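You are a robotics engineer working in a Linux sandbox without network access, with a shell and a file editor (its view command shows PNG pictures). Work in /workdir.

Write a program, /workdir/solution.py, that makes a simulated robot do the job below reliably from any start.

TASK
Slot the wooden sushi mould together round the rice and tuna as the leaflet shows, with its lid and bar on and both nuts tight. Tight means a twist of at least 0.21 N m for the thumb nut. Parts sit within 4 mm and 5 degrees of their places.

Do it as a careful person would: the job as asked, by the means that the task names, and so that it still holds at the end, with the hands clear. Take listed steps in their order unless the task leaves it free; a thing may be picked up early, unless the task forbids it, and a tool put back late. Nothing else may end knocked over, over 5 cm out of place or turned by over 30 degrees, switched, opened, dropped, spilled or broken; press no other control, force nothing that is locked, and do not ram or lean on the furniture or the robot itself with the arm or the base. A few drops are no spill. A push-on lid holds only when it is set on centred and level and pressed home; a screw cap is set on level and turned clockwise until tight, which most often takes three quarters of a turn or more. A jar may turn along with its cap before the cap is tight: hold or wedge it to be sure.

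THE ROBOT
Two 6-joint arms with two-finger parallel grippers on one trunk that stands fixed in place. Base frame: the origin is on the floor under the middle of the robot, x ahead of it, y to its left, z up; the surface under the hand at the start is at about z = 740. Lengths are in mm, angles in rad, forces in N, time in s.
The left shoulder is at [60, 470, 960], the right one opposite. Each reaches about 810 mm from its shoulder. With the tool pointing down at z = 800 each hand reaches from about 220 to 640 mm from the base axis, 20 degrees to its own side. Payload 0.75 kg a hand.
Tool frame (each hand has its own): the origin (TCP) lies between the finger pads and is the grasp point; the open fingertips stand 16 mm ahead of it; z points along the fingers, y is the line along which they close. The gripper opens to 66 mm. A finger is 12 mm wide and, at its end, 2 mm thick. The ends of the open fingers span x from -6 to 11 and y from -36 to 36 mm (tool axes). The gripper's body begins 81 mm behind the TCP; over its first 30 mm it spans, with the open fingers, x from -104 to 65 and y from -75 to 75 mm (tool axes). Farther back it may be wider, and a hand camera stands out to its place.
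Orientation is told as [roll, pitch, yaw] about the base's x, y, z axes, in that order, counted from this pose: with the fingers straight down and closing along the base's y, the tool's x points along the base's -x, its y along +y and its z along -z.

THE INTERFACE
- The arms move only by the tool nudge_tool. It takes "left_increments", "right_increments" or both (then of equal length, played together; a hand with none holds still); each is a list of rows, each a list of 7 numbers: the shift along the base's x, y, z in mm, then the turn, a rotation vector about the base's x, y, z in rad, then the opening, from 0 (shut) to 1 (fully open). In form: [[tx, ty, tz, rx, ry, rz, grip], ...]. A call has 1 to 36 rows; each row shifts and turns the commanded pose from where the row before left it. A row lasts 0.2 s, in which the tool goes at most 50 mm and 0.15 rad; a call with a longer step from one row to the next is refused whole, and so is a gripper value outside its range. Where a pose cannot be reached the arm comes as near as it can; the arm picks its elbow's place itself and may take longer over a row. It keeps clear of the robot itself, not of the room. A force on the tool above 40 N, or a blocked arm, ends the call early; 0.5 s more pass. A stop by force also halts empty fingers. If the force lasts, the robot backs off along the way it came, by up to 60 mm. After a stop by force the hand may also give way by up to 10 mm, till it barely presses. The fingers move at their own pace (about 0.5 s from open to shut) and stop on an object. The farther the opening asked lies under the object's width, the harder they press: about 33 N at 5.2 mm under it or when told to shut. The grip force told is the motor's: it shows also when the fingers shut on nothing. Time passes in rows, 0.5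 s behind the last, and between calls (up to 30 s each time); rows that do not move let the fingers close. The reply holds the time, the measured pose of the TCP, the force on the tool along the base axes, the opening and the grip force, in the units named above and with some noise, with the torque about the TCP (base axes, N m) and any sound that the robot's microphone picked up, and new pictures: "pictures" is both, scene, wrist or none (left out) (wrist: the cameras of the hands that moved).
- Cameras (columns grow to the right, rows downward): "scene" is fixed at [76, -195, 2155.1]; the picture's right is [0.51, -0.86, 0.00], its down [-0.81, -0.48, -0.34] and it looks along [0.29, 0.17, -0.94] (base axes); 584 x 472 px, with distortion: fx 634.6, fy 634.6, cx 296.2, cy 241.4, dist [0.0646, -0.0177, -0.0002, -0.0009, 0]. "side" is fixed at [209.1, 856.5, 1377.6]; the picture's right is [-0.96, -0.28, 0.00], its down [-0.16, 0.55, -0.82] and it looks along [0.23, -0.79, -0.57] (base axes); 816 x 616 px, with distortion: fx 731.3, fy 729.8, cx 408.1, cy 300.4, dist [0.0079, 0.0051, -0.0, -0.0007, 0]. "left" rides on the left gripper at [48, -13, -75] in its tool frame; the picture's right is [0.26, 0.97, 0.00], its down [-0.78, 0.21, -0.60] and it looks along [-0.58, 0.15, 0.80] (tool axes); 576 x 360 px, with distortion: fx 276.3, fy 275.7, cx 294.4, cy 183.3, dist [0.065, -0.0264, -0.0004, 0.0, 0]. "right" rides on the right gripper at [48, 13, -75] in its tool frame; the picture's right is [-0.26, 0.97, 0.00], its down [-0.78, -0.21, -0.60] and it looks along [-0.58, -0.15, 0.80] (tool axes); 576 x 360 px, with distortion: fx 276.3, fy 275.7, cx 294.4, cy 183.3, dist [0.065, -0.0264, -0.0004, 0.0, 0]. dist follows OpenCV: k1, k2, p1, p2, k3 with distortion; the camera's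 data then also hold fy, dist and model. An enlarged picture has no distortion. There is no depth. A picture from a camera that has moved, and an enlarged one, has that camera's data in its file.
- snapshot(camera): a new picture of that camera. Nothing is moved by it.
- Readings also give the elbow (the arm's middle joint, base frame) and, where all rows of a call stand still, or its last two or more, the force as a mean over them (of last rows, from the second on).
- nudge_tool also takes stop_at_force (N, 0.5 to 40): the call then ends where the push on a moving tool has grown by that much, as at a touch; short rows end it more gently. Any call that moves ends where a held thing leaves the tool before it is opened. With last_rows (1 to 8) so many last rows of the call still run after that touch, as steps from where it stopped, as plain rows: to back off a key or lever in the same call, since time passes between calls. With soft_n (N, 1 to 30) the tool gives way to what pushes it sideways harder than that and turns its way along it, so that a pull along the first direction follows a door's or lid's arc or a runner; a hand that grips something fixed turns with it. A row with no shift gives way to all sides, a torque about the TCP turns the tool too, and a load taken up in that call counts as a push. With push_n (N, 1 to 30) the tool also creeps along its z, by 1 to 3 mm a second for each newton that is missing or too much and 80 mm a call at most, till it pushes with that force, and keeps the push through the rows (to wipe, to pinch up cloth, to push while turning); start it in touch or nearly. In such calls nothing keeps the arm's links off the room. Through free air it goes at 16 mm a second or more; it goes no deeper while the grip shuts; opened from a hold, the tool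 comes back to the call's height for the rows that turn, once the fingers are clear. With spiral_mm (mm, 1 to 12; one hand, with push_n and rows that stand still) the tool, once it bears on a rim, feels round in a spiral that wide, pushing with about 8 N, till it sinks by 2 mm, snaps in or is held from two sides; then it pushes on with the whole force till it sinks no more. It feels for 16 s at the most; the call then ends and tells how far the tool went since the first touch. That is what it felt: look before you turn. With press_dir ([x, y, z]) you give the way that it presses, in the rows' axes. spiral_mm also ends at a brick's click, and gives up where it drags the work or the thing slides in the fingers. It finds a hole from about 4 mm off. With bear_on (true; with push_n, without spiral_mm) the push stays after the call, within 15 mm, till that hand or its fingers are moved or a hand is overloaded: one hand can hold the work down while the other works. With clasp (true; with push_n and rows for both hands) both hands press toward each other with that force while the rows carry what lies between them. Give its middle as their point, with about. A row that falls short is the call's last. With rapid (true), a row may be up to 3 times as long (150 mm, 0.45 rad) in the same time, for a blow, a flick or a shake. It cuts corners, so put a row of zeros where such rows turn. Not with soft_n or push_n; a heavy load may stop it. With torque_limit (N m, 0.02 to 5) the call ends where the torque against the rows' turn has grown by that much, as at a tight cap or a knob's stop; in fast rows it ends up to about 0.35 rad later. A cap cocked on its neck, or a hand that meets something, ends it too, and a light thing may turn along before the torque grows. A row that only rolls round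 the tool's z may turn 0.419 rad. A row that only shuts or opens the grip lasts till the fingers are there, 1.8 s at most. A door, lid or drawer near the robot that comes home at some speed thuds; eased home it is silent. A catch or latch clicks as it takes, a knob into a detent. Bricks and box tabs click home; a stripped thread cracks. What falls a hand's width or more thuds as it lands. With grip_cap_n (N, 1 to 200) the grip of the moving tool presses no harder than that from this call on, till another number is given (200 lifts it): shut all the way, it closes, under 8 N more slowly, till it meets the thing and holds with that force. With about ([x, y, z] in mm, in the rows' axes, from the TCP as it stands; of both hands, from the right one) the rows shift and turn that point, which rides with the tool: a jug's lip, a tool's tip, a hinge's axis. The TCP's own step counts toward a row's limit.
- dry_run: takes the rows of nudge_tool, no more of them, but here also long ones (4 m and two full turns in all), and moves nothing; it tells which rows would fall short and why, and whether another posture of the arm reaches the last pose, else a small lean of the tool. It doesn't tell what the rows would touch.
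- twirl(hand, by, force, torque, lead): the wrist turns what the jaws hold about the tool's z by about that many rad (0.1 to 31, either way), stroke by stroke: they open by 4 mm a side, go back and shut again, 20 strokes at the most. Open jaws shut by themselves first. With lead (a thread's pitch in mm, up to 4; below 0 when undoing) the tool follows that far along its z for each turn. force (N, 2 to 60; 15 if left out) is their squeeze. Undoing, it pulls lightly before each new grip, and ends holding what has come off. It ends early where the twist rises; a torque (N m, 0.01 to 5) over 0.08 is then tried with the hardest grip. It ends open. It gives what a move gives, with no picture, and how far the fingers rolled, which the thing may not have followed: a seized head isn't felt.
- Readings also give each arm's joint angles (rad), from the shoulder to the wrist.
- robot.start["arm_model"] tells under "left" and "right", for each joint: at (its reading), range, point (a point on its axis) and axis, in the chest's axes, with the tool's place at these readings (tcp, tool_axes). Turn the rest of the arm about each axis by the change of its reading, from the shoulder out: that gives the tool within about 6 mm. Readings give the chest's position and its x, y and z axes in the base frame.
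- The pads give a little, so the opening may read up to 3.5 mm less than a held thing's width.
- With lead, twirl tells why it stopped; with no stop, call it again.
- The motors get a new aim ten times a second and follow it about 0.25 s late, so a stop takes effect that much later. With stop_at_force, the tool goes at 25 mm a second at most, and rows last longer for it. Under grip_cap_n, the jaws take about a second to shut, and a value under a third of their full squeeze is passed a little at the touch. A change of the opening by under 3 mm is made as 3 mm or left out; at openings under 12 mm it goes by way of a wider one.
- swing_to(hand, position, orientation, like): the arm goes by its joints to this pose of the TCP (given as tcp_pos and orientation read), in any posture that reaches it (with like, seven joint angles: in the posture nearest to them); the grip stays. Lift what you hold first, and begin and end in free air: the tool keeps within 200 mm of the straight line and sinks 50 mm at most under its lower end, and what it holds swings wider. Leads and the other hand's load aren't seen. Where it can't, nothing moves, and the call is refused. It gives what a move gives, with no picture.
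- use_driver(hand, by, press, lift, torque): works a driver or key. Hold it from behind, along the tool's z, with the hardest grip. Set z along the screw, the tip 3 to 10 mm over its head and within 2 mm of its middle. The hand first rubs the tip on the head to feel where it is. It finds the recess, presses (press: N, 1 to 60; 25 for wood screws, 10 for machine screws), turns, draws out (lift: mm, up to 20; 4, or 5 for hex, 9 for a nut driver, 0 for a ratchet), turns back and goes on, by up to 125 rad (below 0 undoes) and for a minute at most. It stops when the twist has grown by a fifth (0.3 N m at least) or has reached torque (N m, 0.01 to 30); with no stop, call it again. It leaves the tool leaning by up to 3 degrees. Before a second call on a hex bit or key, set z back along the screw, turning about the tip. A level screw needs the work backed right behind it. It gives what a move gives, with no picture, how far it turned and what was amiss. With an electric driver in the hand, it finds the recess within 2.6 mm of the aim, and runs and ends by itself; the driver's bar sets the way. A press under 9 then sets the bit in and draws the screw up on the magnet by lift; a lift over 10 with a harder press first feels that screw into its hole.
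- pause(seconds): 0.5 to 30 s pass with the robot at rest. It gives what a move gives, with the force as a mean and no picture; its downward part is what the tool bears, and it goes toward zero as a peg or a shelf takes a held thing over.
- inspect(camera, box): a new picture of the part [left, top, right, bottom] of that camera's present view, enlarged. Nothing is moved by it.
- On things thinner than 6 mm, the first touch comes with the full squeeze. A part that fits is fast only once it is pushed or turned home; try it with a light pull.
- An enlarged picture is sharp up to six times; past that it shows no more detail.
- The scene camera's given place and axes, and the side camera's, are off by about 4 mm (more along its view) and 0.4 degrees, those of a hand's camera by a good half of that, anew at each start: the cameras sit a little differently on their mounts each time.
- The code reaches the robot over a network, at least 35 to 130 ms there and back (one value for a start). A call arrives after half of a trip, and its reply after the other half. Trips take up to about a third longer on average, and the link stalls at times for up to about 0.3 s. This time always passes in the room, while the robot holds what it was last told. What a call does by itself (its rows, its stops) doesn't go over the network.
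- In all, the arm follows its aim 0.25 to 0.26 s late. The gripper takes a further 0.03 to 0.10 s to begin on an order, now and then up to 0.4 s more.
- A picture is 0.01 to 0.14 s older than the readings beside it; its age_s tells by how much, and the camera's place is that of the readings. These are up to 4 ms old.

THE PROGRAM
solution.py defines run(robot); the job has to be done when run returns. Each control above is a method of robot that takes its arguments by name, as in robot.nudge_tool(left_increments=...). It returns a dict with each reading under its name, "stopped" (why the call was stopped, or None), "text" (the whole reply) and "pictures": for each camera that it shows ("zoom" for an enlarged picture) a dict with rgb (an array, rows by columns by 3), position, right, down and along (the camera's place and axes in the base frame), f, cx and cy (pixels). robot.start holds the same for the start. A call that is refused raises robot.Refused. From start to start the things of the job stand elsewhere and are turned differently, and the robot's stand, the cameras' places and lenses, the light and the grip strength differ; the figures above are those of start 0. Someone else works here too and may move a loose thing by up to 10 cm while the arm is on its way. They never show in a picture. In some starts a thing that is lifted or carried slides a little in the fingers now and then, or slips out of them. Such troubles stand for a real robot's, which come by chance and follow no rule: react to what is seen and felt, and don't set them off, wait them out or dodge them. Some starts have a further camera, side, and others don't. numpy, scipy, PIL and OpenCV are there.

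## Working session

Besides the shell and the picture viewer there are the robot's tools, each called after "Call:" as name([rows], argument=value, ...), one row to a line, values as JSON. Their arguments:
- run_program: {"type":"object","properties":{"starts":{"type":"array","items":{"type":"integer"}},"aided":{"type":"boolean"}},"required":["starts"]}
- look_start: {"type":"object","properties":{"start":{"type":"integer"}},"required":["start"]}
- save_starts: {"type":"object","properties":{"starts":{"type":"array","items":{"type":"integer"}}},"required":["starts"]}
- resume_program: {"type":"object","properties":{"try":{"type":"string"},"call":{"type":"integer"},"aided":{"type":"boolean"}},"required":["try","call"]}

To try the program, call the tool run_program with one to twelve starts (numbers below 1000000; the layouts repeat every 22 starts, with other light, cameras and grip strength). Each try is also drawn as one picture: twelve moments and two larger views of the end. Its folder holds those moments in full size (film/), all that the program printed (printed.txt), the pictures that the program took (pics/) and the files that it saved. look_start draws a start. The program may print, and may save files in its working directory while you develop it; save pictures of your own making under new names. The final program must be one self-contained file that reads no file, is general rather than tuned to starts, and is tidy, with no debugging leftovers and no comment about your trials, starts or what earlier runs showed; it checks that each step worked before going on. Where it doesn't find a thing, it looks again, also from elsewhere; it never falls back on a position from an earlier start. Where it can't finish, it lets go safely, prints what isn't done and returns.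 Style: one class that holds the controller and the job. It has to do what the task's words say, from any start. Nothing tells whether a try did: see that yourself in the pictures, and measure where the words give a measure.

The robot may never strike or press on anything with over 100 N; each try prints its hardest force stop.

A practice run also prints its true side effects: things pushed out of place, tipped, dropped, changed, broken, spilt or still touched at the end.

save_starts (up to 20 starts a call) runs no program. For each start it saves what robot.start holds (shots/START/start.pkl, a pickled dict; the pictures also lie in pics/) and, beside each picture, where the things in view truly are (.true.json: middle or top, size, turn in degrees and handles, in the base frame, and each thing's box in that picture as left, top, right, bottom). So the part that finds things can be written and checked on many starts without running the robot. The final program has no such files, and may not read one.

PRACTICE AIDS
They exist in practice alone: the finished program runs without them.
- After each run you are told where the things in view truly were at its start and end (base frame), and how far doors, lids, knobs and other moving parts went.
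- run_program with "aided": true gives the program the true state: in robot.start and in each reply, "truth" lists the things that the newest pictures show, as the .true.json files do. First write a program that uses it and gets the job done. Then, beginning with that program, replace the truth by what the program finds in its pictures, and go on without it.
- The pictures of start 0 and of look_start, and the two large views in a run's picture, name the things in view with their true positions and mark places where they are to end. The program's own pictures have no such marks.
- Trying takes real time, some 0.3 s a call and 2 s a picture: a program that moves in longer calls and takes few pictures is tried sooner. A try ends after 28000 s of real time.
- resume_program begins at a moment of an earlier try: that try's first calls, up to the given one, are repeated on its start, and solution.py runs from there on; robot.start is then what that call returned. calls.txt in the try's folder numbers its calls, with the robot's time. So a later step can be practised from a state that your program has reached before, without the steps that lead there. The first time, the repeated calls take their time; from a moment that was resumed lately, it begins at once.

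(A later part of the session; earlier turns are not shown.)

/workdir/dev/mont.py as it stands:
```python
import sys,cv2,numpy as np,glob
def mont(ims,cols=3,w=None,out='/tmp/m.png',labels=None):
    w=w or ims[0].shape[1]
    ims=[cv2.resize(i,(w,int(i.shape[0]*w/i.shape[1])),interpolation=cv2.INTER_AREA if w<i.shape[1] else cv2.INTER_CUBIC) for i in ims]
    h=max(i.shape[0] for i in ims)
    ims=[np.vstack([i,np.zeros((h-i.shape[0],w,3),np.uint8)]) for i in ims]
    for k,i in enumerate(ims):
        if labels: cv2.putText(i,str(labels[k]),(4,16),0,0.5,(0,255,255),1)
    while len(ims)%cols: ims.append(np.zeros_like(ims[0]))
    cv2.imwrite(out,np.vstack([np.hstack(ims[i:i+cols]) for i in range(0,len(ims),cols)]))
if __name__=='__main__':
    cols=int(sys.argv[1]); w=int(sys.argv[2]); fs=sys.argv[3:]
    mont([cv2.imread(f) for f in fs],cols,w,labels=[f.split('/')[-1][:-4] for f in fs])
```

```bash
cd /workdir; ls; ls dev; wc -l dev/src/*.py; cat dev/tools.py; cat dev/exp5.py; cat dev/build.py; cat dev/ed.py
```

```text
dev
pics
runs
shots
solution.py
start0
__pycache__
build.py
col.py
data.py
det1.py
det2.py
det3.py
dimfit.py
ed.py
exp1.py
exp2.py
exp3.py
exp4.py
exp5.py
fingerfit.py
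fingerfit2.py
geom.py
head.py
kin.py
layouts.py
main.py
mont.py
nutfit.py
offl1.py
regress.py
seg.sh
src
src_v024
src_v027
src_v028
tools.py
track.py
tune.py
util.py
v.py
   229 dev/src/a_geometry.py
   140 dev/src/b_vision.py
   198 dev/src/c_models.py
   255 dev/src/d_estimate.py
   107 dev/src/d_search.py
   194 dev/src/e_motion.py
   530 dev/src/f_handle.py
   252 dev/src/g_job.py
  1905 total
import sys; sys.path.insert(0,'/workdir/dev')
from main import *
import main
from mont import mont
import pickle,time,os,io,traceback
np.set_printoptions(precision=1,suppress=True,linewidth=200)
KIND={'mould base':'base','rice bar':'rice','tuna slice':'tuna','long wall':'long wall','end wall':'end wall','mould lid':'lid','clamp bar':'bar','thumb nut':'nut','black cutting board':'board'}
def truepose(t):
    k=KIND[t['name']]; yaw=np.radians(t['yaw'])
    if k=='board' and np.sin(yaw)>0: yaw+=np.pi
    T=pose(t['centre'],[0,0,yaw])@pose(-MODELS[k].middle)
    if k=='board': T[2,3]=740
    return T
def dots(im,px,cols,k):
    for u,c in zip((px+.5)*k-.5,cols):
        if abs(u).max()<1e4: cv2.circle(im,(int(u[0]*16),int(u[1]*16)),int(11*k),c,-1,cv2.LINE_AA,4)
def canvas(v,k=1.5): return cv2.resize(v.rgb[:,:,::-1],None,fx=k,fy=k,interpolation=cv2.INTER_CUBIC)
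def drawfit(im,v,edges,fit,k=1.5):
    dots(im,np.concatenate([project(v,apply(f,e[:,:3])) for f,e in zip(fit.frames,edges)]),[(0,255,0) if f>.35 else (255,0,255) for f in fit.found],k)
def deg(x): x=np.array(x,float); x[...,3:]*=57.3; return x
SHARED={**{('m',k):v for k,v in MODELS.items()},**{('q',k):v for k,v in SQUEEZED.items()},**{('s',i):v for i,v in enumerate(SEATS)}}
class P(pickle.Pickler):
    ids={id(v):k for k,v in SHARED.items()}
    def persistent_id(self,o): return self.ids.get(id(o))
class U(pickle.Unpickler):
    def persistent_load(self,k): return SHARED[tuple(k)]
def load(f,robot=None,cls=None):
    d,extra=U(open(f,'rb')).load(); b=(cls or Logged).__new__(cls or Logged); vars(b).update(d); b.robot=robot; b.im=None
    return b,extra
class Counting:
    def __init__(s,r): s.r=r; s.n=0; s.start=r.start; s.Refused=r.Refused
    def __getattr__(s,k):
        if k=='truth': return None
        def f(**kw):
            s.n+=1; r=getattr(s.r,k)(**kw)
            if r.get('truth'): s.truth=r['truth']
            return r
        return f
class Logged(MouldBuilder):
    n=0; im=None; quiet=False
    def log(self,*a):
        if self.quiet: return
        with open('log.txt','a') as f: print(f"[{self.reply.get('time',0):.0f}]",*[round(x,2) if isinstance(x,float) else x for x in a],file=f)
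    def save(self,f,extra=None):
        os.makedirs(os.path.dirname(f),exist_ok=True)
        d={k:v for k,v in vars(self).items() if k not in('robot','im')}; d['reply']={k:v for k,v in self.reply.items() if k!='pictures'}
        P(open(f,'wb')).dump((d,extra))
    def mark(self,name): self.flush(); self.save(f'state/{name}.pkl'); self.log('MARK',name,'call',self.robot.n)
    def flush(self):
        if self.im is not None:
            os.makedirs('fit',exist_ok=True); cv2.imwrite(f'fit/{self.n:03d}_{self.cam}.jpg',self.im); self.im=None; self.log('    pic',self.n,self.cam,*self.txt)
    def photograph(self,camera,points=None):
        self.flush(); v=super().photograph(camera,points); self.n+=1; self.im=canvas(v); self.cam=camera.name; self.txt=[]
        self.save(f'look/{self.n:03d}.pkl',(camera.name,{k:x for k,x in vars(v).items() if k!='image'})); return v
    def note(self,view,camera,parts,frames,edges,fit):
        if self.im is None: return
        drawfit(self.im,view,edges,fit); self.txt+=[f'{p.name[:3]}{s*100:.0f}/{len(e)}' for p,s,e in zip(parts,fit.support,edges)]+['|']
    def look(self,*a,**k):
        r=super().look(*a,**k); self.flush(); return r
    def reconsider(self,view,camera,part,doubt):
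        T=self.where(part); self.shifted=0; r=super().reconsider(view,camera,part,doubt)
        if self.shifted>1: self.log('  SHIFTED',camera.name,part.name,deg(offset(T,self.where(part))))
        return r
    def loosen(self,node,doubt): self.shifted=getattr(self,'shifted',0)+1; super().loosen(node,doubt)
    def sight(self,camera,part,*a,**k):
        r=super().sight(camera,part,*a,**k); self.txt+=[self.versus(part)]; self.flush(); return r
    def versus(self,part):
        T=getattr(self.robot,'truth',None) or []; B=[t for t in T if t['name']=='mould base']; c=apply(self.where(part),part.model.middle)
        P=sorted([t for t in T if KIND.get(t['name'])==part.name],key=lambda t:norm(c-t['centre']))
        if not P: return ''
        if B and part is not self.base: self.gauge=apply(self.where(self.base),self.base.model.middle)-B[0]['centre']
        return f"ERR{c-P[0]['centre']-getattr(self,'gauge',0)} yaw {np.degrees(wrap(heading(self.where(part)[:,0])-np.radians(P[0]['yaw']),np.pi)):.1f} tilt {np.degrees(np.arccos(min(1,self.where(part)[2,2]))):.1f}/{P[0]['tilt']}"
    def take(self,reply):
        super().take(reply); t=reply['text']
        if reply['stopped'] or 'out of reach' in t: self.log('STOP',reply['stopped'],[l for l in t.split('\n') if 'out of reach' in l], [a.gap for a in self.arms], [(a.held.name,self.where(a.held)[:3,3]) for a in self.arms if a.held])
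        for k in reply:
            if 'sound' in k or 'heard' in k: self.log('SOUND',reply[k])
    def kind(self,k): return [p for p in self.parts if p.name==k]
    def film(self,part,half=110):
        if not getattr(self,'side',None): return
        v=self.side; p=apply(inverse(v.frame),apply(self.where(part),part.model.middle)); u=project(v,p); h=half*v.f/p[2]
        box=np.clip([u[0]-h*1.32,u[1]-h,u[0]+h*1.32,u[1]+h],0,np.r_[v.size,v.size])
        try: im=self.robot.inspect(camera='side',box=[int(x) for x in box])['pictures']['zoom']['rgb']
        except Exception: return
        os.makedirs('side',exist_ok=True); cv2.imwrite(f"side/{self.reply['time']:04.0f}.jpg",im[:,:,::-1])
def begin(robot):
    b=Logged(Counting(robot))
    if 'side' in robot.start['pictures']: b.side=make_view(robot.start['pictures']['side']); b.side.image=b.side.rgb=None
    return b
def lookview(extra):
    v=extra[1]; return make_view(dict(rgb=v['rgb'],right=v['frame'][:3,0],down=v['frame'][:3,1],along=v['frame'][:3,2],position=v['frame'][:3,3],f=v['f'],cx=v['centre'][0],cy=v['centre'][1]))
def why(b,arm,hand,gap,obstacles):
    q=b.aim(arm,hand); names={id(v):k for k,v in MODELS.items()}; names.update({id(DECK):'deck',id(DESK):'desk'})
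    S=b.arm_solids(arm,q,fingers(round(gap),4.5))[:3]
    r=min((separation(m,o,inverse(f)@g)-4*(n!='fing'),n,names.get(id(o),'arm')) for n,(m,f) in zip(('fing','body','link'),S) for o,g in obstacles)
    return q.round(2).tolist(),round(r[0],1),r[1:]
from tools import *
def run(robot):
    b=begin(robot)
    try: b.work()
    except Exception: b.log(traceback.format_exc()); print(traceback.format_exc()[-200:])
    b.flush()
import glob,sys
open('/workdir/dev/main.py','w').write(''.join(open(f).read() for f in sorted(glob.glob('/workdir/dev/src/*.py'))))
def sub(f,a,b):
    f='/workdir/dev/'+f; s=open(f).read(); assert s.count(a)==1,(f,s.count(a),a); open(f,'w').write(s.replace(a,b))
def swap(f,start,end,new):
    f='/workdir/dev/'+f; s=open(f).read(); a=s.index(start); b=s.index(end,a+1) if end else len(s); open(f,'w').write(s[:a]+new+s[b:])
A='src/a_geometry.py';B='src/b_vision.py';C='src/c_models.py';D='src/d_estimate.py';M='src/e_motion.py';H='src/f_handle.py';J='src/g_job.py'
```

```bash
cd /workdir; cat dev/src/a_geometry.py dev/src/b_vision.py
```

```text
import collections
import contextlib
import functools
import itertools

import cv2
import numpy as np
from scipy.linalg import block_diag
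from scipy.optimize import linprog
from scipy.spatial.transform import Rotation

X, Y, Z = np.eye(3)
SIGNS = np.array(list(itertools.product((-1, 1), repeat=3)))


class Record:
    """A few named values."""

    def __init__(self, **values):
        vars(self).update(values)


class Setback(Exception):
    """A step has not worked."""


# ------------------------------------------------------------------ poses (4 x 4, mm)

def pose(place=(0, 0, 0), turn=(0, 0, 0)):
    """The pose with this origin and this rotation vector or matrix."""
    out, turn = np.eye(4), np.array(turn, float)
    out[:3, :3] = turn if turn.ndim == 2 else cv2.Rodrigues(turn)[0]
    out[:3, 3] = place
    return out


def lifted(frame, rise):
    return pose(Z * rise) @ frame


def inverse(frame):
    return pose(-frame[:3, :3].T @ frame[:3, 3], frame[:3, :3].T)


def rotvec(matrix):
    return Rotation.from_matrix(matrix[:3, :3]).as_rotvec()


def offset(start, end):
    """Shift and turn from one pose to another, in the axes of the first."""
    step = inverse(start) @ end
    return np.r_[step[:3, 3], rotvec(step)]


def moved(frame, step):
    """The pose after a shift and turn in its own axes."""
    return frame @ pose(step[:3], step[3:])


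def carried(frame):
    """The matrix that takes small steps of a parent to those of this child frame."""
    back = frame[:3, :3].T
    return np.block([[back, back @ np.cross(frame[:3, 3], np.eye(3))], [np.zeros((3, 3)), back]])


def apply(frame, points):
    return np.asarray(points, float) @ frame[:3, :3].T + frame[:3, 3]


def norm(vectors):
    return np.linalg.norm(vectors, axis=-1)


def unit(vectors):
    return vectors / (norm(vectors)[..., None] + 1e-12)


def heading(vector):
    return np.arctan2(vector[1], vector[0])


def wrap(angle, period=2 * np.pi):
    return (angle + period / 2) % period - period / 2


def spread(shift, turn):
    """The covariance of a pose, from deviations in mm and degrees."""
    return np.diag(np.r_[np.ones(3) * shift, np.ones(3) * np.radians(turn)] ** 2)


# ------------------------------------------------------------------ solids and their edges

SPACING = 2.5


def strung(start, end):
    """Evenly spaced points between two ends."""
    count = max(1, round(norm(end - start) / SPACING))
    return start + np.outer((np.arange(count) + 0.5) / count, end - start)


def wedge(corners, bevel=0.0):
    """A convex six-sided piece, from its corners in the order of SIGNS."""
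    planes, edges = {}, []
    for axis, sign in itertools.product(range(3), (-1, 1)):
        face = corners[SIGNS[:, axis] == sign]
        normal = unit(np.cross(face[3] - face[0], face[2] - face[1]))
        normal *= np.sign(normal @ (face.mean(0) - corners.mean(0)))
        planes[axis, sign] = np.r_[normal, -normal @ face.mean(0)]
    for one, two in itertools.combinations(planes, 2):
        if one[0] != two[0]:
            start, end = corners[(SIGNS[:, one[0]] == one[1]) & (SIGNS[:, two[0]] == two[1])]
            trim = (bevel + 0.3) * unit(end - start)
            edges.append([[*point, *planes[one][:3], *planes[two][:3]] for point in strung(start + trim, end - trim)])
    return Record(planes=np.array(list(planes.values())), edges=edges, bevel=bevel, corners=corners, round=False)


def block(length, width, bottom, top, x=0.0, y=0.0, bevel=0.0):
    return wedge((x, y, (bottom + top) / 2) + SIGNS * (length, width, top - bottom) / 2, bevel)


def rod(diameter, bottom, top, x=0.0, bevel=0.0):
    """An upright cylinder."""
    count = max(16, round(np.pi * diameter / SPACING))
    angles = np.arange(count) * 2 * np.pi / count
    radials = np.c_[np.cos(angles), np.sin(angles), np.zeros(count)]
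    sides = np.c_[radials, -diameter / 2 * np.cos(np.pi / count) - x * radials[:, 0]]
    edges = [[[*(diameter / 2 * radial + (x, 0, height)), *end, *radial] for radial in arc]
             for height, end in ((bottom, -Z), (top, Z)) for arc in np.array_split(radials, 4)]
    return Record(planes=np.r_[sides, [[0, 0, -1, bottom], [0, 0, 1, -top]]], edges=edges, bevel=bevel,
                  corners=block(diameter, diameter, bottom, top, x).corners, round=True)


def clearance(model, points):
    """About how far each point lies outside the solid (below zero: inside)."""
    return np.min([(points @ piece.planes[:, :3].T + piece.planes[:, 3]).max(-1) for piece in model.pieces], 0)


def solid(pieces, holes=(), creased=True, rough=0.3):
    """A solid, with points along its edges and the normals of the two faces at each.

    Of a solid that is not creased only the silhouette shows in pictures. Its true edges may lie
    as far from these as it is rough.
    """
    model = Record(pieces=pieces, creased=creased, rough=rough)
    edges = [(edge, piece.bevel, index >= len(pieces)) for index, piece in enumerate([*pieces, *holes])
             for edge in piece.edges]
    rows = np.array([[*row, bevel, bore, number] for number, (edge, bevel, bore) in enumerate(edges) for row in edge])
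    points, first, second, bore = rows[:, :3], rows[:, 3:6], rows[:, 6:9], rows[:, 10] > 0
    probes = points + 0.2 * np.array([first - second, second - first, first + second])
    keep = (clearance(model, probes) > 0).all(0) | bore
    model.points, model.first, model.second = points[keep], first[keep], np.where(bore[:, None], -second, second)[keep]
    model.bevel, model.bore, model.edge = rows[keep, 9], bore[keep], rows[keep, 11].astype(int)
    corners = np.concatenate([piece.corners for piece in pieces])
    model.low, model.high = corners.min(0), corners.max(0)
    model.middle, model.size = (model.low + model.high) / 2, model.high - model.low
    model.box = model.middle + SIGNS * model.size / 2
    model.probes = np.concatenate([model.points[::max(3, len(model.points) // 300)],
                                   *(piece.corners for piece in pieces if not piece.round)])
    return model


def separation(one, two, frame):
    """About how far apart two solids are, up to 30 mm, given the second one's pose in the first."""
    least = 30.0
    if norm(apply(frame, two.middle) - one.middle) < (norm(one.size) + norm(two.size)) / 2 + least:
        for model, points in ((one, apply(frame, two.probes)), (two, apply(inverse(frame), one.probes))):
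            points = points[(np.abs(points - model.middle) < model.size / 2 + least).all(1)]
            least = clearance(model, points).min(initial=least) if len(points) else least
    return least


def hides(model, eye, points, margin=0.0):
    """Which of the points the solid, grown by the margin, hides from the eye (all in its frame)."""
    hidden = np.zeros(len(points), bool)
    for piece in model.pieces:
        normals, levels = piece.planes[:, :3], piece.planes[:, 3] - margin + 0.3 * piece.bevel
        start, slope = points @ normals.T + levels, (eye - points) @ normals.T
        share = -start / np.where(np.abs(slope) < 1e-9, 1e-9, slope)
        entering = slope <= -1e-9
        hidden |= np.where(entering, share, 0).max(1) < np.where(entering, 1, share).min(1).clip(max=1)
    return hidden


def tops(model, frame, points):
    """The height of the solid, which has this pose, over each point; zero beside it."""
    found, feet = np.zeros(len(points)), apply(inverse(frame), points * (1, 1, 0))
    for piece in model.pieces:
        slope = piece.planes[:, :3] @ frame[2, :3] + 1e-9
        heights = -(feet @ piece.planes[:, :3].T + piece.planes[:, 3]) / slope
        top = heights[:, slope > 0].min(1)
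        found = np.maximum(found, top * (heights[:, slope < 0].max(1) < top))
    return found


def lie(frame):
    """The quarter turns about its length (0 to 3) in which a solid with this pose lies."""
    return round(np.arctan2(frame[2, 1], frame[2, 2]) / (np.pi / 2)) % 4


def level(model, place, turn, quarters=0):
    """The pose of a solid that lies level, with the middle of its underside at this place."""
    frame = pose(turn=X * quarters * np.pi / 2) @ pose(-model.middle)
    return pose(place, Z * turn) @ lifted(frame, -apply(frame, model.box)[:, 2].min())


def outline(model, eye):
    """The edges that face the eye, as rows of a point, the edge's direction, its number and its roughness."""
    sight = unit(eye - model.points)
    facing = np.c_[(sight * model.first).sum(1), (sight * model.second).sum(1)]
    along, normal = unit(np.cross(model.first, model.second)), unit(model.first + model.second)
    grazing = unit(np.cross(along, sight))
    grazing *= np.sign((grazing * normal).sum(1))[:, None]
    rim = (facing.min(1) < 0.05) & ~model.bore
    normal = np.where(rim[:, None], grazing, normal)
    points = model.points + model.bevel[:, None] * (normal - model.first - model.second)
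    keep = (np.where(model.bore, facing[:, 0], facing.max(1)) > 0.05) & (rim | model.creased)
    parts = [np.c_[points, along, model.edge, normal][keep]]
    for piece in model.pieces:
        middle, half = piece.corners.mean(0), np.ptp(piece.corners, axis=0) / 2
        away = norm((eye - middle)[:2])
        for side in (-1, 1) if piece.round and away > 1.2 * half[0] else ():
            radial = pose(turn=Z * (heading(eye - middle) + side * np.arccos(half[0] / away)))[:3, 0]
            flank, reach = middle + half[0] * radial, Z * (half[2] - piece.bevel - 0.5)
            number = model.edge.max() + len(parts)
            parts.append([[*point, *Z, number, *radial] for point in strung(flank - reach, flank + reach)])
    rows = np.concatenate(parts)
    rows = rows[~hides(model, eye, rows[:, :3] + 0.3 * rows[:, 7:], -0.1), :7]
    return np.c_[rows, np.full(len(rows), model.rough)]


# ------------------------------------------------------------------ finding a solid's edges in a picture

def picture_frame(picture):
    axes = np.c_[picture['right'], picture['down'], picture['along']]
    return pose(picture['position'], Rotation.from_matrix(axes).as_matrix())


def make_view(picture):
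    """An undistorted picture as log brightness and two colour differences, so that edges count by contrast."""
    mixing = np.array([[0.58, 0.58, 0.58], [1.2, -1.2, 0], [0.7, 0.7, -1.4]], np.float32)
    image = cv2.GaussianBlur(np.log(picture['rgb'].astype(np.float32) + 25) @ mixing.T, (0, 0), 0.9)
    return Record(rgb=picture['rgb'], image=image, frame=picture_frame(picture), f=picture['f'],
                  centre=np.array([picture['cx'], picture['cy']]), size=np.array(image.shape[1::-1]))


def project(view, points):
    """Pixels of points given in the camera's frame."""
    return view.f * points[..., :2] / np.maximum(points[..., 2:], 1e-3) + view.centre


def in_picture(view, points, border=3):
    pixels = project(view, points)
    return (points[..., 2] > 20) & ((pixels > border) & (pixels < view.size - 1 - border)).all(-1)


def sample(image, pixels):
    flat = pixels.astype(np.float32).reshape(len(pixels), -1, 2)
    values = cv2.remap(image, flat[..., 0], flat[..., 1], cv2.INTER_LINEAR, borderMode=cv2.BORDER_REPLICATE)
    return values.reshape(pixels.shape[:-1] + image.shape[2:])


def crossings(view, frame, edges):
    """Pixels of edge points, a stride across the edge at each, and the strides that a step of the solid moves it."""
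    points, along = edges[:, :3], edges[:, 3:6]
    seen = apply(frame, points)
    pixels = project(view, seen)
    across = unit(project(view, apply(frame, points + 0.1 * along)) - pixels)[:, ::-1] * (-1, 1)
    slope = np.c_[across * view.f, -((pixels - view.centre) * across).sum(1)] / seen[:, 2:] @ frame[:3, :3]
    stride = (edges[:, 7:] * view.f / seen[:, 2:]).clip(1)
    return pixels, across * stride, np.c_[slope, np.cross(points, slope)] / stride


def edge_strengths(view, pixels, across, steps):
    """How clearly (0 to 1) an edge of the expected direction lies at each step across."""
    lines = pixels[:, None] + steps[None, :, None] * across[:, None]
    aside = across[:, None, ::-1] * (-2.5, 2.5)
    one, two, three = (np.gradient(sample(view.image, lines + side * aside), 0.5, axis=1) for side in (-1, 0, 1))
    power = ((one + two + three) ** 2).sum(2)
    peak = (power > np.roll(power, 1, 1)) & (power >= np.roll(power, -1, 1))
    peak[:, [0, -1]] = False
    agreed = np.maximum((one * three).sum(2), 0)
    rival = cv2.dilate(agreed, np.ones((1, 21)))
    return peak * agreed / (agreed + 0.025 ** 2 + 0.1 * rival)


def fit_edges(view, frames, edges, doubt, random):
    """Fits the poses of solids in the camera's frame, given guesses and their joint covariance.

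    Many guesses climb to ever sharper edges at once, and the best is refined. The result tells the
    poses, their covariance, and for each solid the share of its edges that the picture bears out.
    """
    guesses, firmness = frames, np.linalg.inv(doubt)
    owner = np.concatenate([np.full(len(each), index) for index, each in enumerate(edges)])
    fellows = np.concatenate([np.bincount(number)[number] for number in (each[:, 6].astype(int) for each in edges)])
    rough = np.concatenate([each[:, 7] * view.f / apply(frame, each[:, :3])[:, 2] for frame, each in zip(frames, edges)])
    noise, share = 0.6 ** 2 + fellows * rough.clip(0.3, 1) ** 2, 1 / np.sqrt(fellows)
    rows, blur = np.arange(len(owner)), 100.0
    for scatter in (1.0, 0.3, 0.0):
        pixels, across, jacobians = zip(*(crossings(view, frame, each) for frame, each in zip(frames, edges)))
        pixels, across, jacobian = np.concatenate(pixels), np.concatenate(across), block_diag(*jacobians)
        blur = min(blur / 4, np.percentile(np.sqrt(((jacobian @ doubt) * jacobian).sum(1)), 90))
        reach = round(3 * blur) + 4
        steps = np.arange(-reach, reach + 0.1, 0.5)
        strength = edge_strengths(view, pixels, across, steps)
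        home = np.concatenate([offset(frame, guess) for frame, guess in zip(frames, guesses)])
        count = int(min(15 * blur ** 2, 400)) if scatter and blur > 0.8 else 1
        tries = scatter * random.standard_normal((count, len(home))) @ np.linalg.cholesky(doubt).T
        tries[0] = 0
        gain = np.linalg.inv(0.6 * (jacobian.T / noise) @ jacobian + firmness)
        for width in [each for each in (8.0, 4.0, 2.0) if each < blur] + [1.2, 0.8]:
            kernel = np.exp(-0.5 * ((steps[:, None] - steps) / width) ** 2)
            mass = strength @ kernel
            pull = ((strength * steps) @ kernel - mass * steps) / (mass + 0.25) / noise[:, None]
            for _ in range(5):
                index = (2 * (tries @ jacobian.T + reach) + 0.5).astype(int).clip(0, len(steps) - 1)
                tries += (pull[rows, index] @ jacobian - (tries - home) @ firmness) @ gain
        found = mass[rows, index].clip(max=1)
        best = np.argmax(found @ share - 0.25 * (((tries - home) @ firmness) * (tries - home)).sum(1))
        frames = [moved(frame, step) for frame, step in zip(frames, tries[best].reshape(-1, 6))]
    found = found[best]
    return Record(frames=frames, support=np.bincount(owner, found * share) / np.bincount(owner, share),
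                  doubt=np.linalg.inv((jacobian.T * (found / (found + 0.25) / noise)) @ jacobian + firmness),
                  found=found, pixels=pixels)


# ------------------------------------------------------------------ finding a solid anywhere on the table

TABLE, CELL = 740.0, 2.0
GRID = np.stack(np.meshgrid(np.arange(170, 800, CELL), np.arange(-650, 650, CELL)), -1)


def from_above(view, frame, image, height):
    """A picture's values over the cells of the table, for what lies at this height; zero outside it."""
    points = apply(inverse(frame), np.dstack([GRID, np.full(GRID.shape[:2], TABLE + height)]))
    return (sample(image.astype(np.float32), project(view, points)).T * in_picture(view, points, 0).T).T


def likeness(view, frame, free, colour):
    """How much (0 to 1) each free pixel has this colour, which is told against the table's."""
    cells = from_above(view, frame, view.image, 0)[(from_above(view, frame, free, 0) > 0.9) & (GRID[..., 0] < 700)]
    if len(cells) < 100:
        return 0 * free
    table = np.median(cells[cells[:, 2] >= np.percentile(cells[:, 2], 90) - 0.25], 0)
    leeway = np.array([0.2, 0.025, 0.06]) + 0.2 * np.abs(colour)
    return free / (1 + (((view.image - table - colour) / leeway) ** 2).mean(2)) ** 2


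def blots(cells, length, width, rounded):
    """Where the map is high inside an outline of this size and low round it, as (score, x, y, turn), best first."""
    half = np.hypot(length, width) / 2 + 10
    x, y = np.meshgrid(*[np.arange(-(half // CELL), half // CELL + 1) * CELL] * 2)
    turns = np.linspace(0, np.pi, 1 if rounded else int(np.clip(2 * length / min(width, 20), 12, 60)), endpoint=False)
    scores = []
    for turn in turns:
        along, across = x * np.cos(turn) + y * np.sin(turn), y * np.cos(turn) - x * np.sin(turn)
        ends, flanks = (np.hypot(x, y) - length / 2,) * 2 if rounded else (abs(along) - length / 2, abs(across) - width / 2)
        outside = np.maximum(ends, flanks)
        rim = (outside > 1) & (outside < 9)
        inner, *outer = (mask / mask.sum() for mask in (outside < -1, rim & (ends >= flanks), rim & (flanks >= ends)))
        scores.append(cv2.filter2D(cells, -1, inner - 0.3 * outer[0] - 0.5 * outer[1], borderType=cv2.BORDER_CONSTANT))
    best, turn, found = np.max(scores, 0).ravel(), turns[np.argmax(scores, 0)].ravel(), []
    places = GRID.reshape(-1, 2) @ (1, 1j)
    while len(found) < 3 and best.max() > 0.05:
        index = best.argmax()
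        found.append((best[index], places[index].real, places[index].imag, turn[index]))
        away = (places - places[index]) * np.exp(-1j * turn[index])
        best[(abs(away.real) < length / 2 + 8) & (abs(away.imag) < width / 2 + 12)] = 0
    return found
```

```bash
cd /workdir; cat dev/src/c_models.py
```

```text
# ------------------------------------------------------------------ the parts (origin under the middle, x lengthwise)

POST, STUD_TOP = 126.0, 132.0


def slotted(length, slot, slot_side):
    """A wall with two cross slots, cut from above (slot_side 1) or from below (-1)."""
    spine, teeth = ((0, 24.5), (24.5, 50)) if slot_side > 0 else ((25.5, 50), (0, 25.5))
    tooth = length / 2 - slot - 6.6
    return solid([block(length, 12, *spine), block(2 * slot - 13.2, 12, *teeth)]
                 + [block(tooth, 12, *teeth, x=side * (length - tooth) / 2) for side in (-1, 1)])


def mould_base():
    pieces = [block(290, 130, 0, 2), block(288, 127, 2, 19.8, bevel=1.5), block(159, 49, 17, 28, bevel=1.5)]
    for side in (-1, 1):
        pieces += [block(120, 10, 17, 27.5, y=43 * side, bevel=1.5), block(28, 80, 17, 27.3, x=POST * side, bevel=1),
                   rod(17, 27.3, 96, POST * side), rod(8, 96, STUD_TOP, POST * side, bevel=1)]
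    return solid(pieces)


def food(width):
    return {'rice': solid([block(155, width - 0.5, 0, 24, bevel=5)], creased=False, rough=1.0),
            'tuna': solid([block(76, width, 0, 11, bevel=2)], rough=0.4)}


SQUEEZED = food(44.4)
MODELS = {
    'base': mould_base(),
    **food(46),
    'long wall': slotted(220, 86, 1),
    'end wall': slotted(110, 31, -1),
    'lid': solid([block(157, 48, 0, 14, bevel=1.5), block(70, 24, 11, 32, bevel=1.5)]),
    'bar': solid([block(290, 26, 0, 14)], [rod(9.6, 0, 14, POST * side) for side in (-1, 1)]),
    'nut': solid([rod(24, 0, 5), rod(30, 3.8, 14.8), rod(28.2, 10, 16)], [rod(8.4, 0, 16)]),
    'board': solid([block(800, 300, 0, 9, bevel=2)]),
}
# How a part looks from above, largest first: its colour against the table's, the height of its widest face,
# and the turns about its length (in quarters) in which it may lie.
LOOKS = {kind: Record(colour=np.array(colour), top=top, lies=lies) for kind, (colour, top, lies) in {
    'board': ((-0.7, -0.27, -0.57), 9, [0]), 'base': ((0.45, -0.11, -0.13), 20, [0]),
    'bar': ((-0.58, 0.09, -0.05), 14, [0, 1]), 'rice': ((0.75, -0.22, -0.44), 24, [0, 1]),
    'lid': ((0.3, -0.1, -0.08), 14, [0, 2, 1, 3]), 'long wall': ((0.55, -0.12, -0.17), 50, [0, 1, 3]),
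    'end wall': ((-0.04, 0.14, 0.14), 50, [0, 1, 3]), 'tuna': ((-0.65, 0.75, 0), 11, [0]),
    'nut': ((-0.85, 0.06, 0.7), 16, [0, 1, 3])}.items()}
# Where the fingers take an upright part: how far from its middle at most, and what counts as far; its width
# there, the lowest place for their tips and the top; and how hard they squeeze (N). A part that has fallen
# over is taken by its body, so far aside that the other hand can take it from there.
HOLDS = {kind: Record(**dict(zip(('reach', 'lever', 'width', 'low', 'top', 'squeeze', 'body', 'aside'), values)))
         for kind, values in {
             'rice': (30, 20, 46, 9, 24, 4, 24, 25), 'tuna': (12, 20, 46, 2.5, 11, 4, 11, 20),
             'long wall': (60, 15, 12, 40, 50, 200, 50, 40), 'end wall': (36, 7, 12, 35, 50, 200, 50, 17),
             'lid': (24, 20, 24, 19, 32, 200, 14, 50), 'bar': (120, 15, 26, 3, 14, 200, 14, 40),
             'nut': (0, 1, 30, 4, 16, 200, 16, 0)}.items()}


def seat_at(kind, place, entry, fit, slack=8.0, lead=(0, 0, 25), spin=0.0, floor=0.0, clear=0):
    """A part's place on the base.

    It comes by way of lead and is aligned within fit while it is clear of all; at the height of entry it
    begins to go in, and it has to end within slack. The fingertips stay above the floor.
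    """
    return Record(kind=kind, goal=pose(place, Z * spin), entry=entry, hover=max(entry, clear) + 4, fit=fit,
                  slack=slack, lead=np.array(lead), floor=floor)


# The leaflet's steps, in their order.
SEATS = [seat_at('rice', (0, 0, 28), 0, 0.9, 1.8),
         *[seat_at('tuna', (38.8 * side, 0, 52), 0, 0.9, 2.2, (8 * side, 0, 25)) for side in (1, -1)],
         *[seat_at('long wall', (0, 31 * side, 20), 8, 0.7, 2.2, lead=(0, 12 * side, 40), floor=64.5) for side in (1, -1)],
         *[seat_at('end wall', (86 * side, 0, 20), 25, 0.8, spin=np.pi / 2, floor=66, clear=50) for side in (-1, 1)],
         seat_at('lid', (0, 0, 63), 7, 0.8, 3.0),
         seat_at('bar', (0, 0, 96), 36, 0.7),
         *[seat_at('nut', (POST * side, 0, 117), 15, 0.7) for side in (-1, 1)]]
# How far down a nut is screwed, the wrist's roll to each side in a stroke, and the twist that counts as tight,
# with a margin for the wrist's friction.
THREAD, STROKE, TIGHT = 7.0, 2.7, 0.32
# What it costs to put a part down and take it anew, beside the costs of awkward grasps.
DETOUR = 6.0
# How many setbacks in one step end the job.
PATIENCE = 5
# How a part may shift unseen: lying on the table and when let go (in its own axes), and held (in the hand's).
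NUDGED, SETTLED, SLID = spread((7, 7, 1), (1, 1, 4)), spread(4, 3), spread((5, 0.5, 5), (1, 7, 1))
# How the base may slide on the table while a part is worked into it.
JOLTED = spread((2.5, 2.5, 0), (0, 0, 0.8))
# The table under the board with the leaflet leaning behind it (in the board's frame), and the robot's own deck.
DESK = solid([block(1600, 1000, -40, 0),
              wedge(np.array([[230 * x, 400 if y > 0 else 270 + 100 * z, 135 + 135 * z] for x, y, z in SIGNS], float))])
DECK = solid([block(500, 1200, 600, 825, x=-65)])


# ------------------------------------------------------------------ the arms

DOWN = np.diag([-1.0, 1.0, -1.0])
JOINTS = [0, 1, 3, 4, 5, 6]
FULL_GAP = 66.0
# How far each joint trails its command for friction and for the arm's weight, and the run it needs to slide evenly (rad).
FRICTION, SAG, RUN_UP = np.array([2.3, 14, 7.3, 2.7, 3.8, 2.2]) / 1000, np.array([0, 20, 7.5, 0, 1, 0]) / 1000, 0.012
# What the model of the arm's errors leaves unexplained.
WANDER = spread(0.6, 0.15)
FINGERTIP = np.array([3.8, 0.0, 15.7])
# Sections through a finger: tool z, least and greatest x, inner and outer face beyond half the gap.
FINGER = np.array([[15.7, -1.2, 8.7, 0.0, 1.8], [-22, -14.0, 15.9, 3.4, 19.2],
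                   [-50, -24, 29, 6, 28], [-81, -27, 26, 6, 28]])
HAND_BODY = solid([block(70, 150, -115, -81, x=-10), block(70, 44, -150, -83, x=-69),
                   block(30, 54, -112, -81, x=50), block(70, 54, -215, -115, x=-5)])
LINK = solid([block(90, 100, -45, 345)])
# The wrist in the tool's frame, how far from the shoulder it may go, and the elbow's least bend.
WRIST, STRETCH, LEAST_BEND = np.array([0, 0, -199.7]), 592.0, 0.31
# How much wider than a part the fingers open to take it, and to let it go.
OPENING, RELEASE = 16, 5


@functools.lru_cache(maxsize=None)
def fingers(gap, blunt=0.0):
    """Both fingers at this opening, less so many mm of the tips, which may brush what is near."""
    sections = FINGER.copy()
    sections[0] += blunt * (FINGER[1] - FINGER[0]) / (FINGER[0, 0] - FINGER[1, 0])
    return solid([wedge(np.array([[ends[z][1 + x], side * (gap / 2 + ends[z][3 + y]), ends[z][0]]
                                  for x, y, z in SIGNS.clip(0)]))
                  for ends in zip(sections, sections[1:]) for side in (-1, 1)], creased=False)


def pinch(place, spin, pitch, roll=0.0):
    """A hand from above with its TCP at this place; pitch turns it about its closing line, roll across that."""
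    return pose(place, Z * spin) @ pose(turn=X * roll) @ pose(turn=Y * pitch) @ pose(turn=DOWN)


def rank(part):
    return list(LOOKS).index(part.name)


def spins(kind):
    """The turns about its upright that leave a part looking the same."""
    count = 16 if kind == 'nut' else 2
    return np.arange(count) * 2 * np.pi / count


@functools.lru_cache(maxsize=None)
def grasps(kind, quarters=0):
    """Ways to take a part that lies so: the hand's pose in its frame before and after the fingers square it."""
    hold, found = HOLDS[kind], []
    pitches, rolls = np.linspace(-0.75, 0.75, 11), (0, -0.1, 0.1, -0.2, 0.2, -0.3, 0.3, -0.45, 0.45)
    frame, width, low, top, turns = np.eye(4), hold.width, hold.low, hold.top, spins(kind)
    shifts = np.unique(np.linspace(-hold.reach, hold.reach, 9))
    if quarters:
        width, top = np.roll((round(MODELS[kind].size[1]), hold.body), quarters).tolist()
        frame = pose(Z * hold.body / 2, -X * quarters * np.pi / 2) @ pose(-Z * top / 2)
        low, shifts, turns = max(top - 16, 3), {-hold.aside, hold.aside}, (0, np.pi)
    elif kind == 'nut':
        pitches, rolls = np.linspace(-1.5, 1.5, 21), (0,)
    for spin, pitch, roll, shift in itertools.product(turns, pitches, rolls, shifts):
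        height, tips = low + 2.5 * abs(pitch) + abs(roll) * (width + OPENING) / 2, FINGERTIP
        if roll and height + abs(roll) * width / 2 > top - 2:
            continue
        if kind == 'nut' and not quarters:
            height, tips = 9.5, FINGERTIP * (min(abs(pitch) / 0.3, 1), 0, 1) - 5.5 * Z
        askew, square = (frame @ pinch((shift, 0, height), spin, pitch, each) @ pose(-tips) for each in (roll, 0))
        found.append(Record(askew=askew, square=square, pitch=pitch, roll=roll, width=width, quarters=quarters,
                            cost=4 * pitch ** 2 + 15 * abs(roll) + abs(shift) / hold.lever))
    return found


def within_reach(hand):
    """A hand's pose in its shoulder's frame, shifted level as far as the arm's length demands."""
    wrist = apply(hand, WRIST)
    excess = norm(wrist[:2]) - np.sqrt(max(STRETCH ** 2 - wrist[2] ** 2, 0))
    return pose(-max(excess, 0) * unit(wrist * (1, 1, 0))) @ hand


def forward(chain, angles):
    """The tool's pose, its steps per joint turn (in its own axes), and the joints' places."""
    frame, axes, places = np.eye(4), [], []
    for axis, point, turn in zip(chain.axes, chain.points, angles - chain.home):
        axes.append(frame[:3, :3] @ axis)
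        places.append(apply(frame, point))
        rotation = cv2.Rodrigues(axis * turn)[0]
        frame = frame @ pose(point - rotation @ point, rotation)
    frame, axes, places = frame @ chain.tool, np.array(axes), np.array(places)
    return frame, np.r_[(np.cross(axes, frame[:3, 3] - places) @ frame[:3, :3]).T, (axes @ frame[:3, :3]).T], places


def solve(chain, frame, angles=None):
    """The joint angles that bring the tool to the pose, or as near as they can."""
    angles = (chain.home if angles is None else angles).copy()
    scale = np.repeat((1.0, 200.0), 3)
    for _ in range(40):
        reached, jacobian, _ = forward(chain, angles)
        jacobian = jacobian * scale[:, None]
        step = np.linalg.solve(jacobian.T @ jacobian + np.eye(6), jacobian.T @ (offset(reached, frame) * scale))
        angles += step * min(1.0, 0.4 / (np.abs(step).max() + 1e-12))
        angles[2] = max(angles[2], chain.limits[2, 0])
        if np.abs(step).max() < 1e-5:
            break
    angles[5] = wrap(angles[5])
    return angles
```

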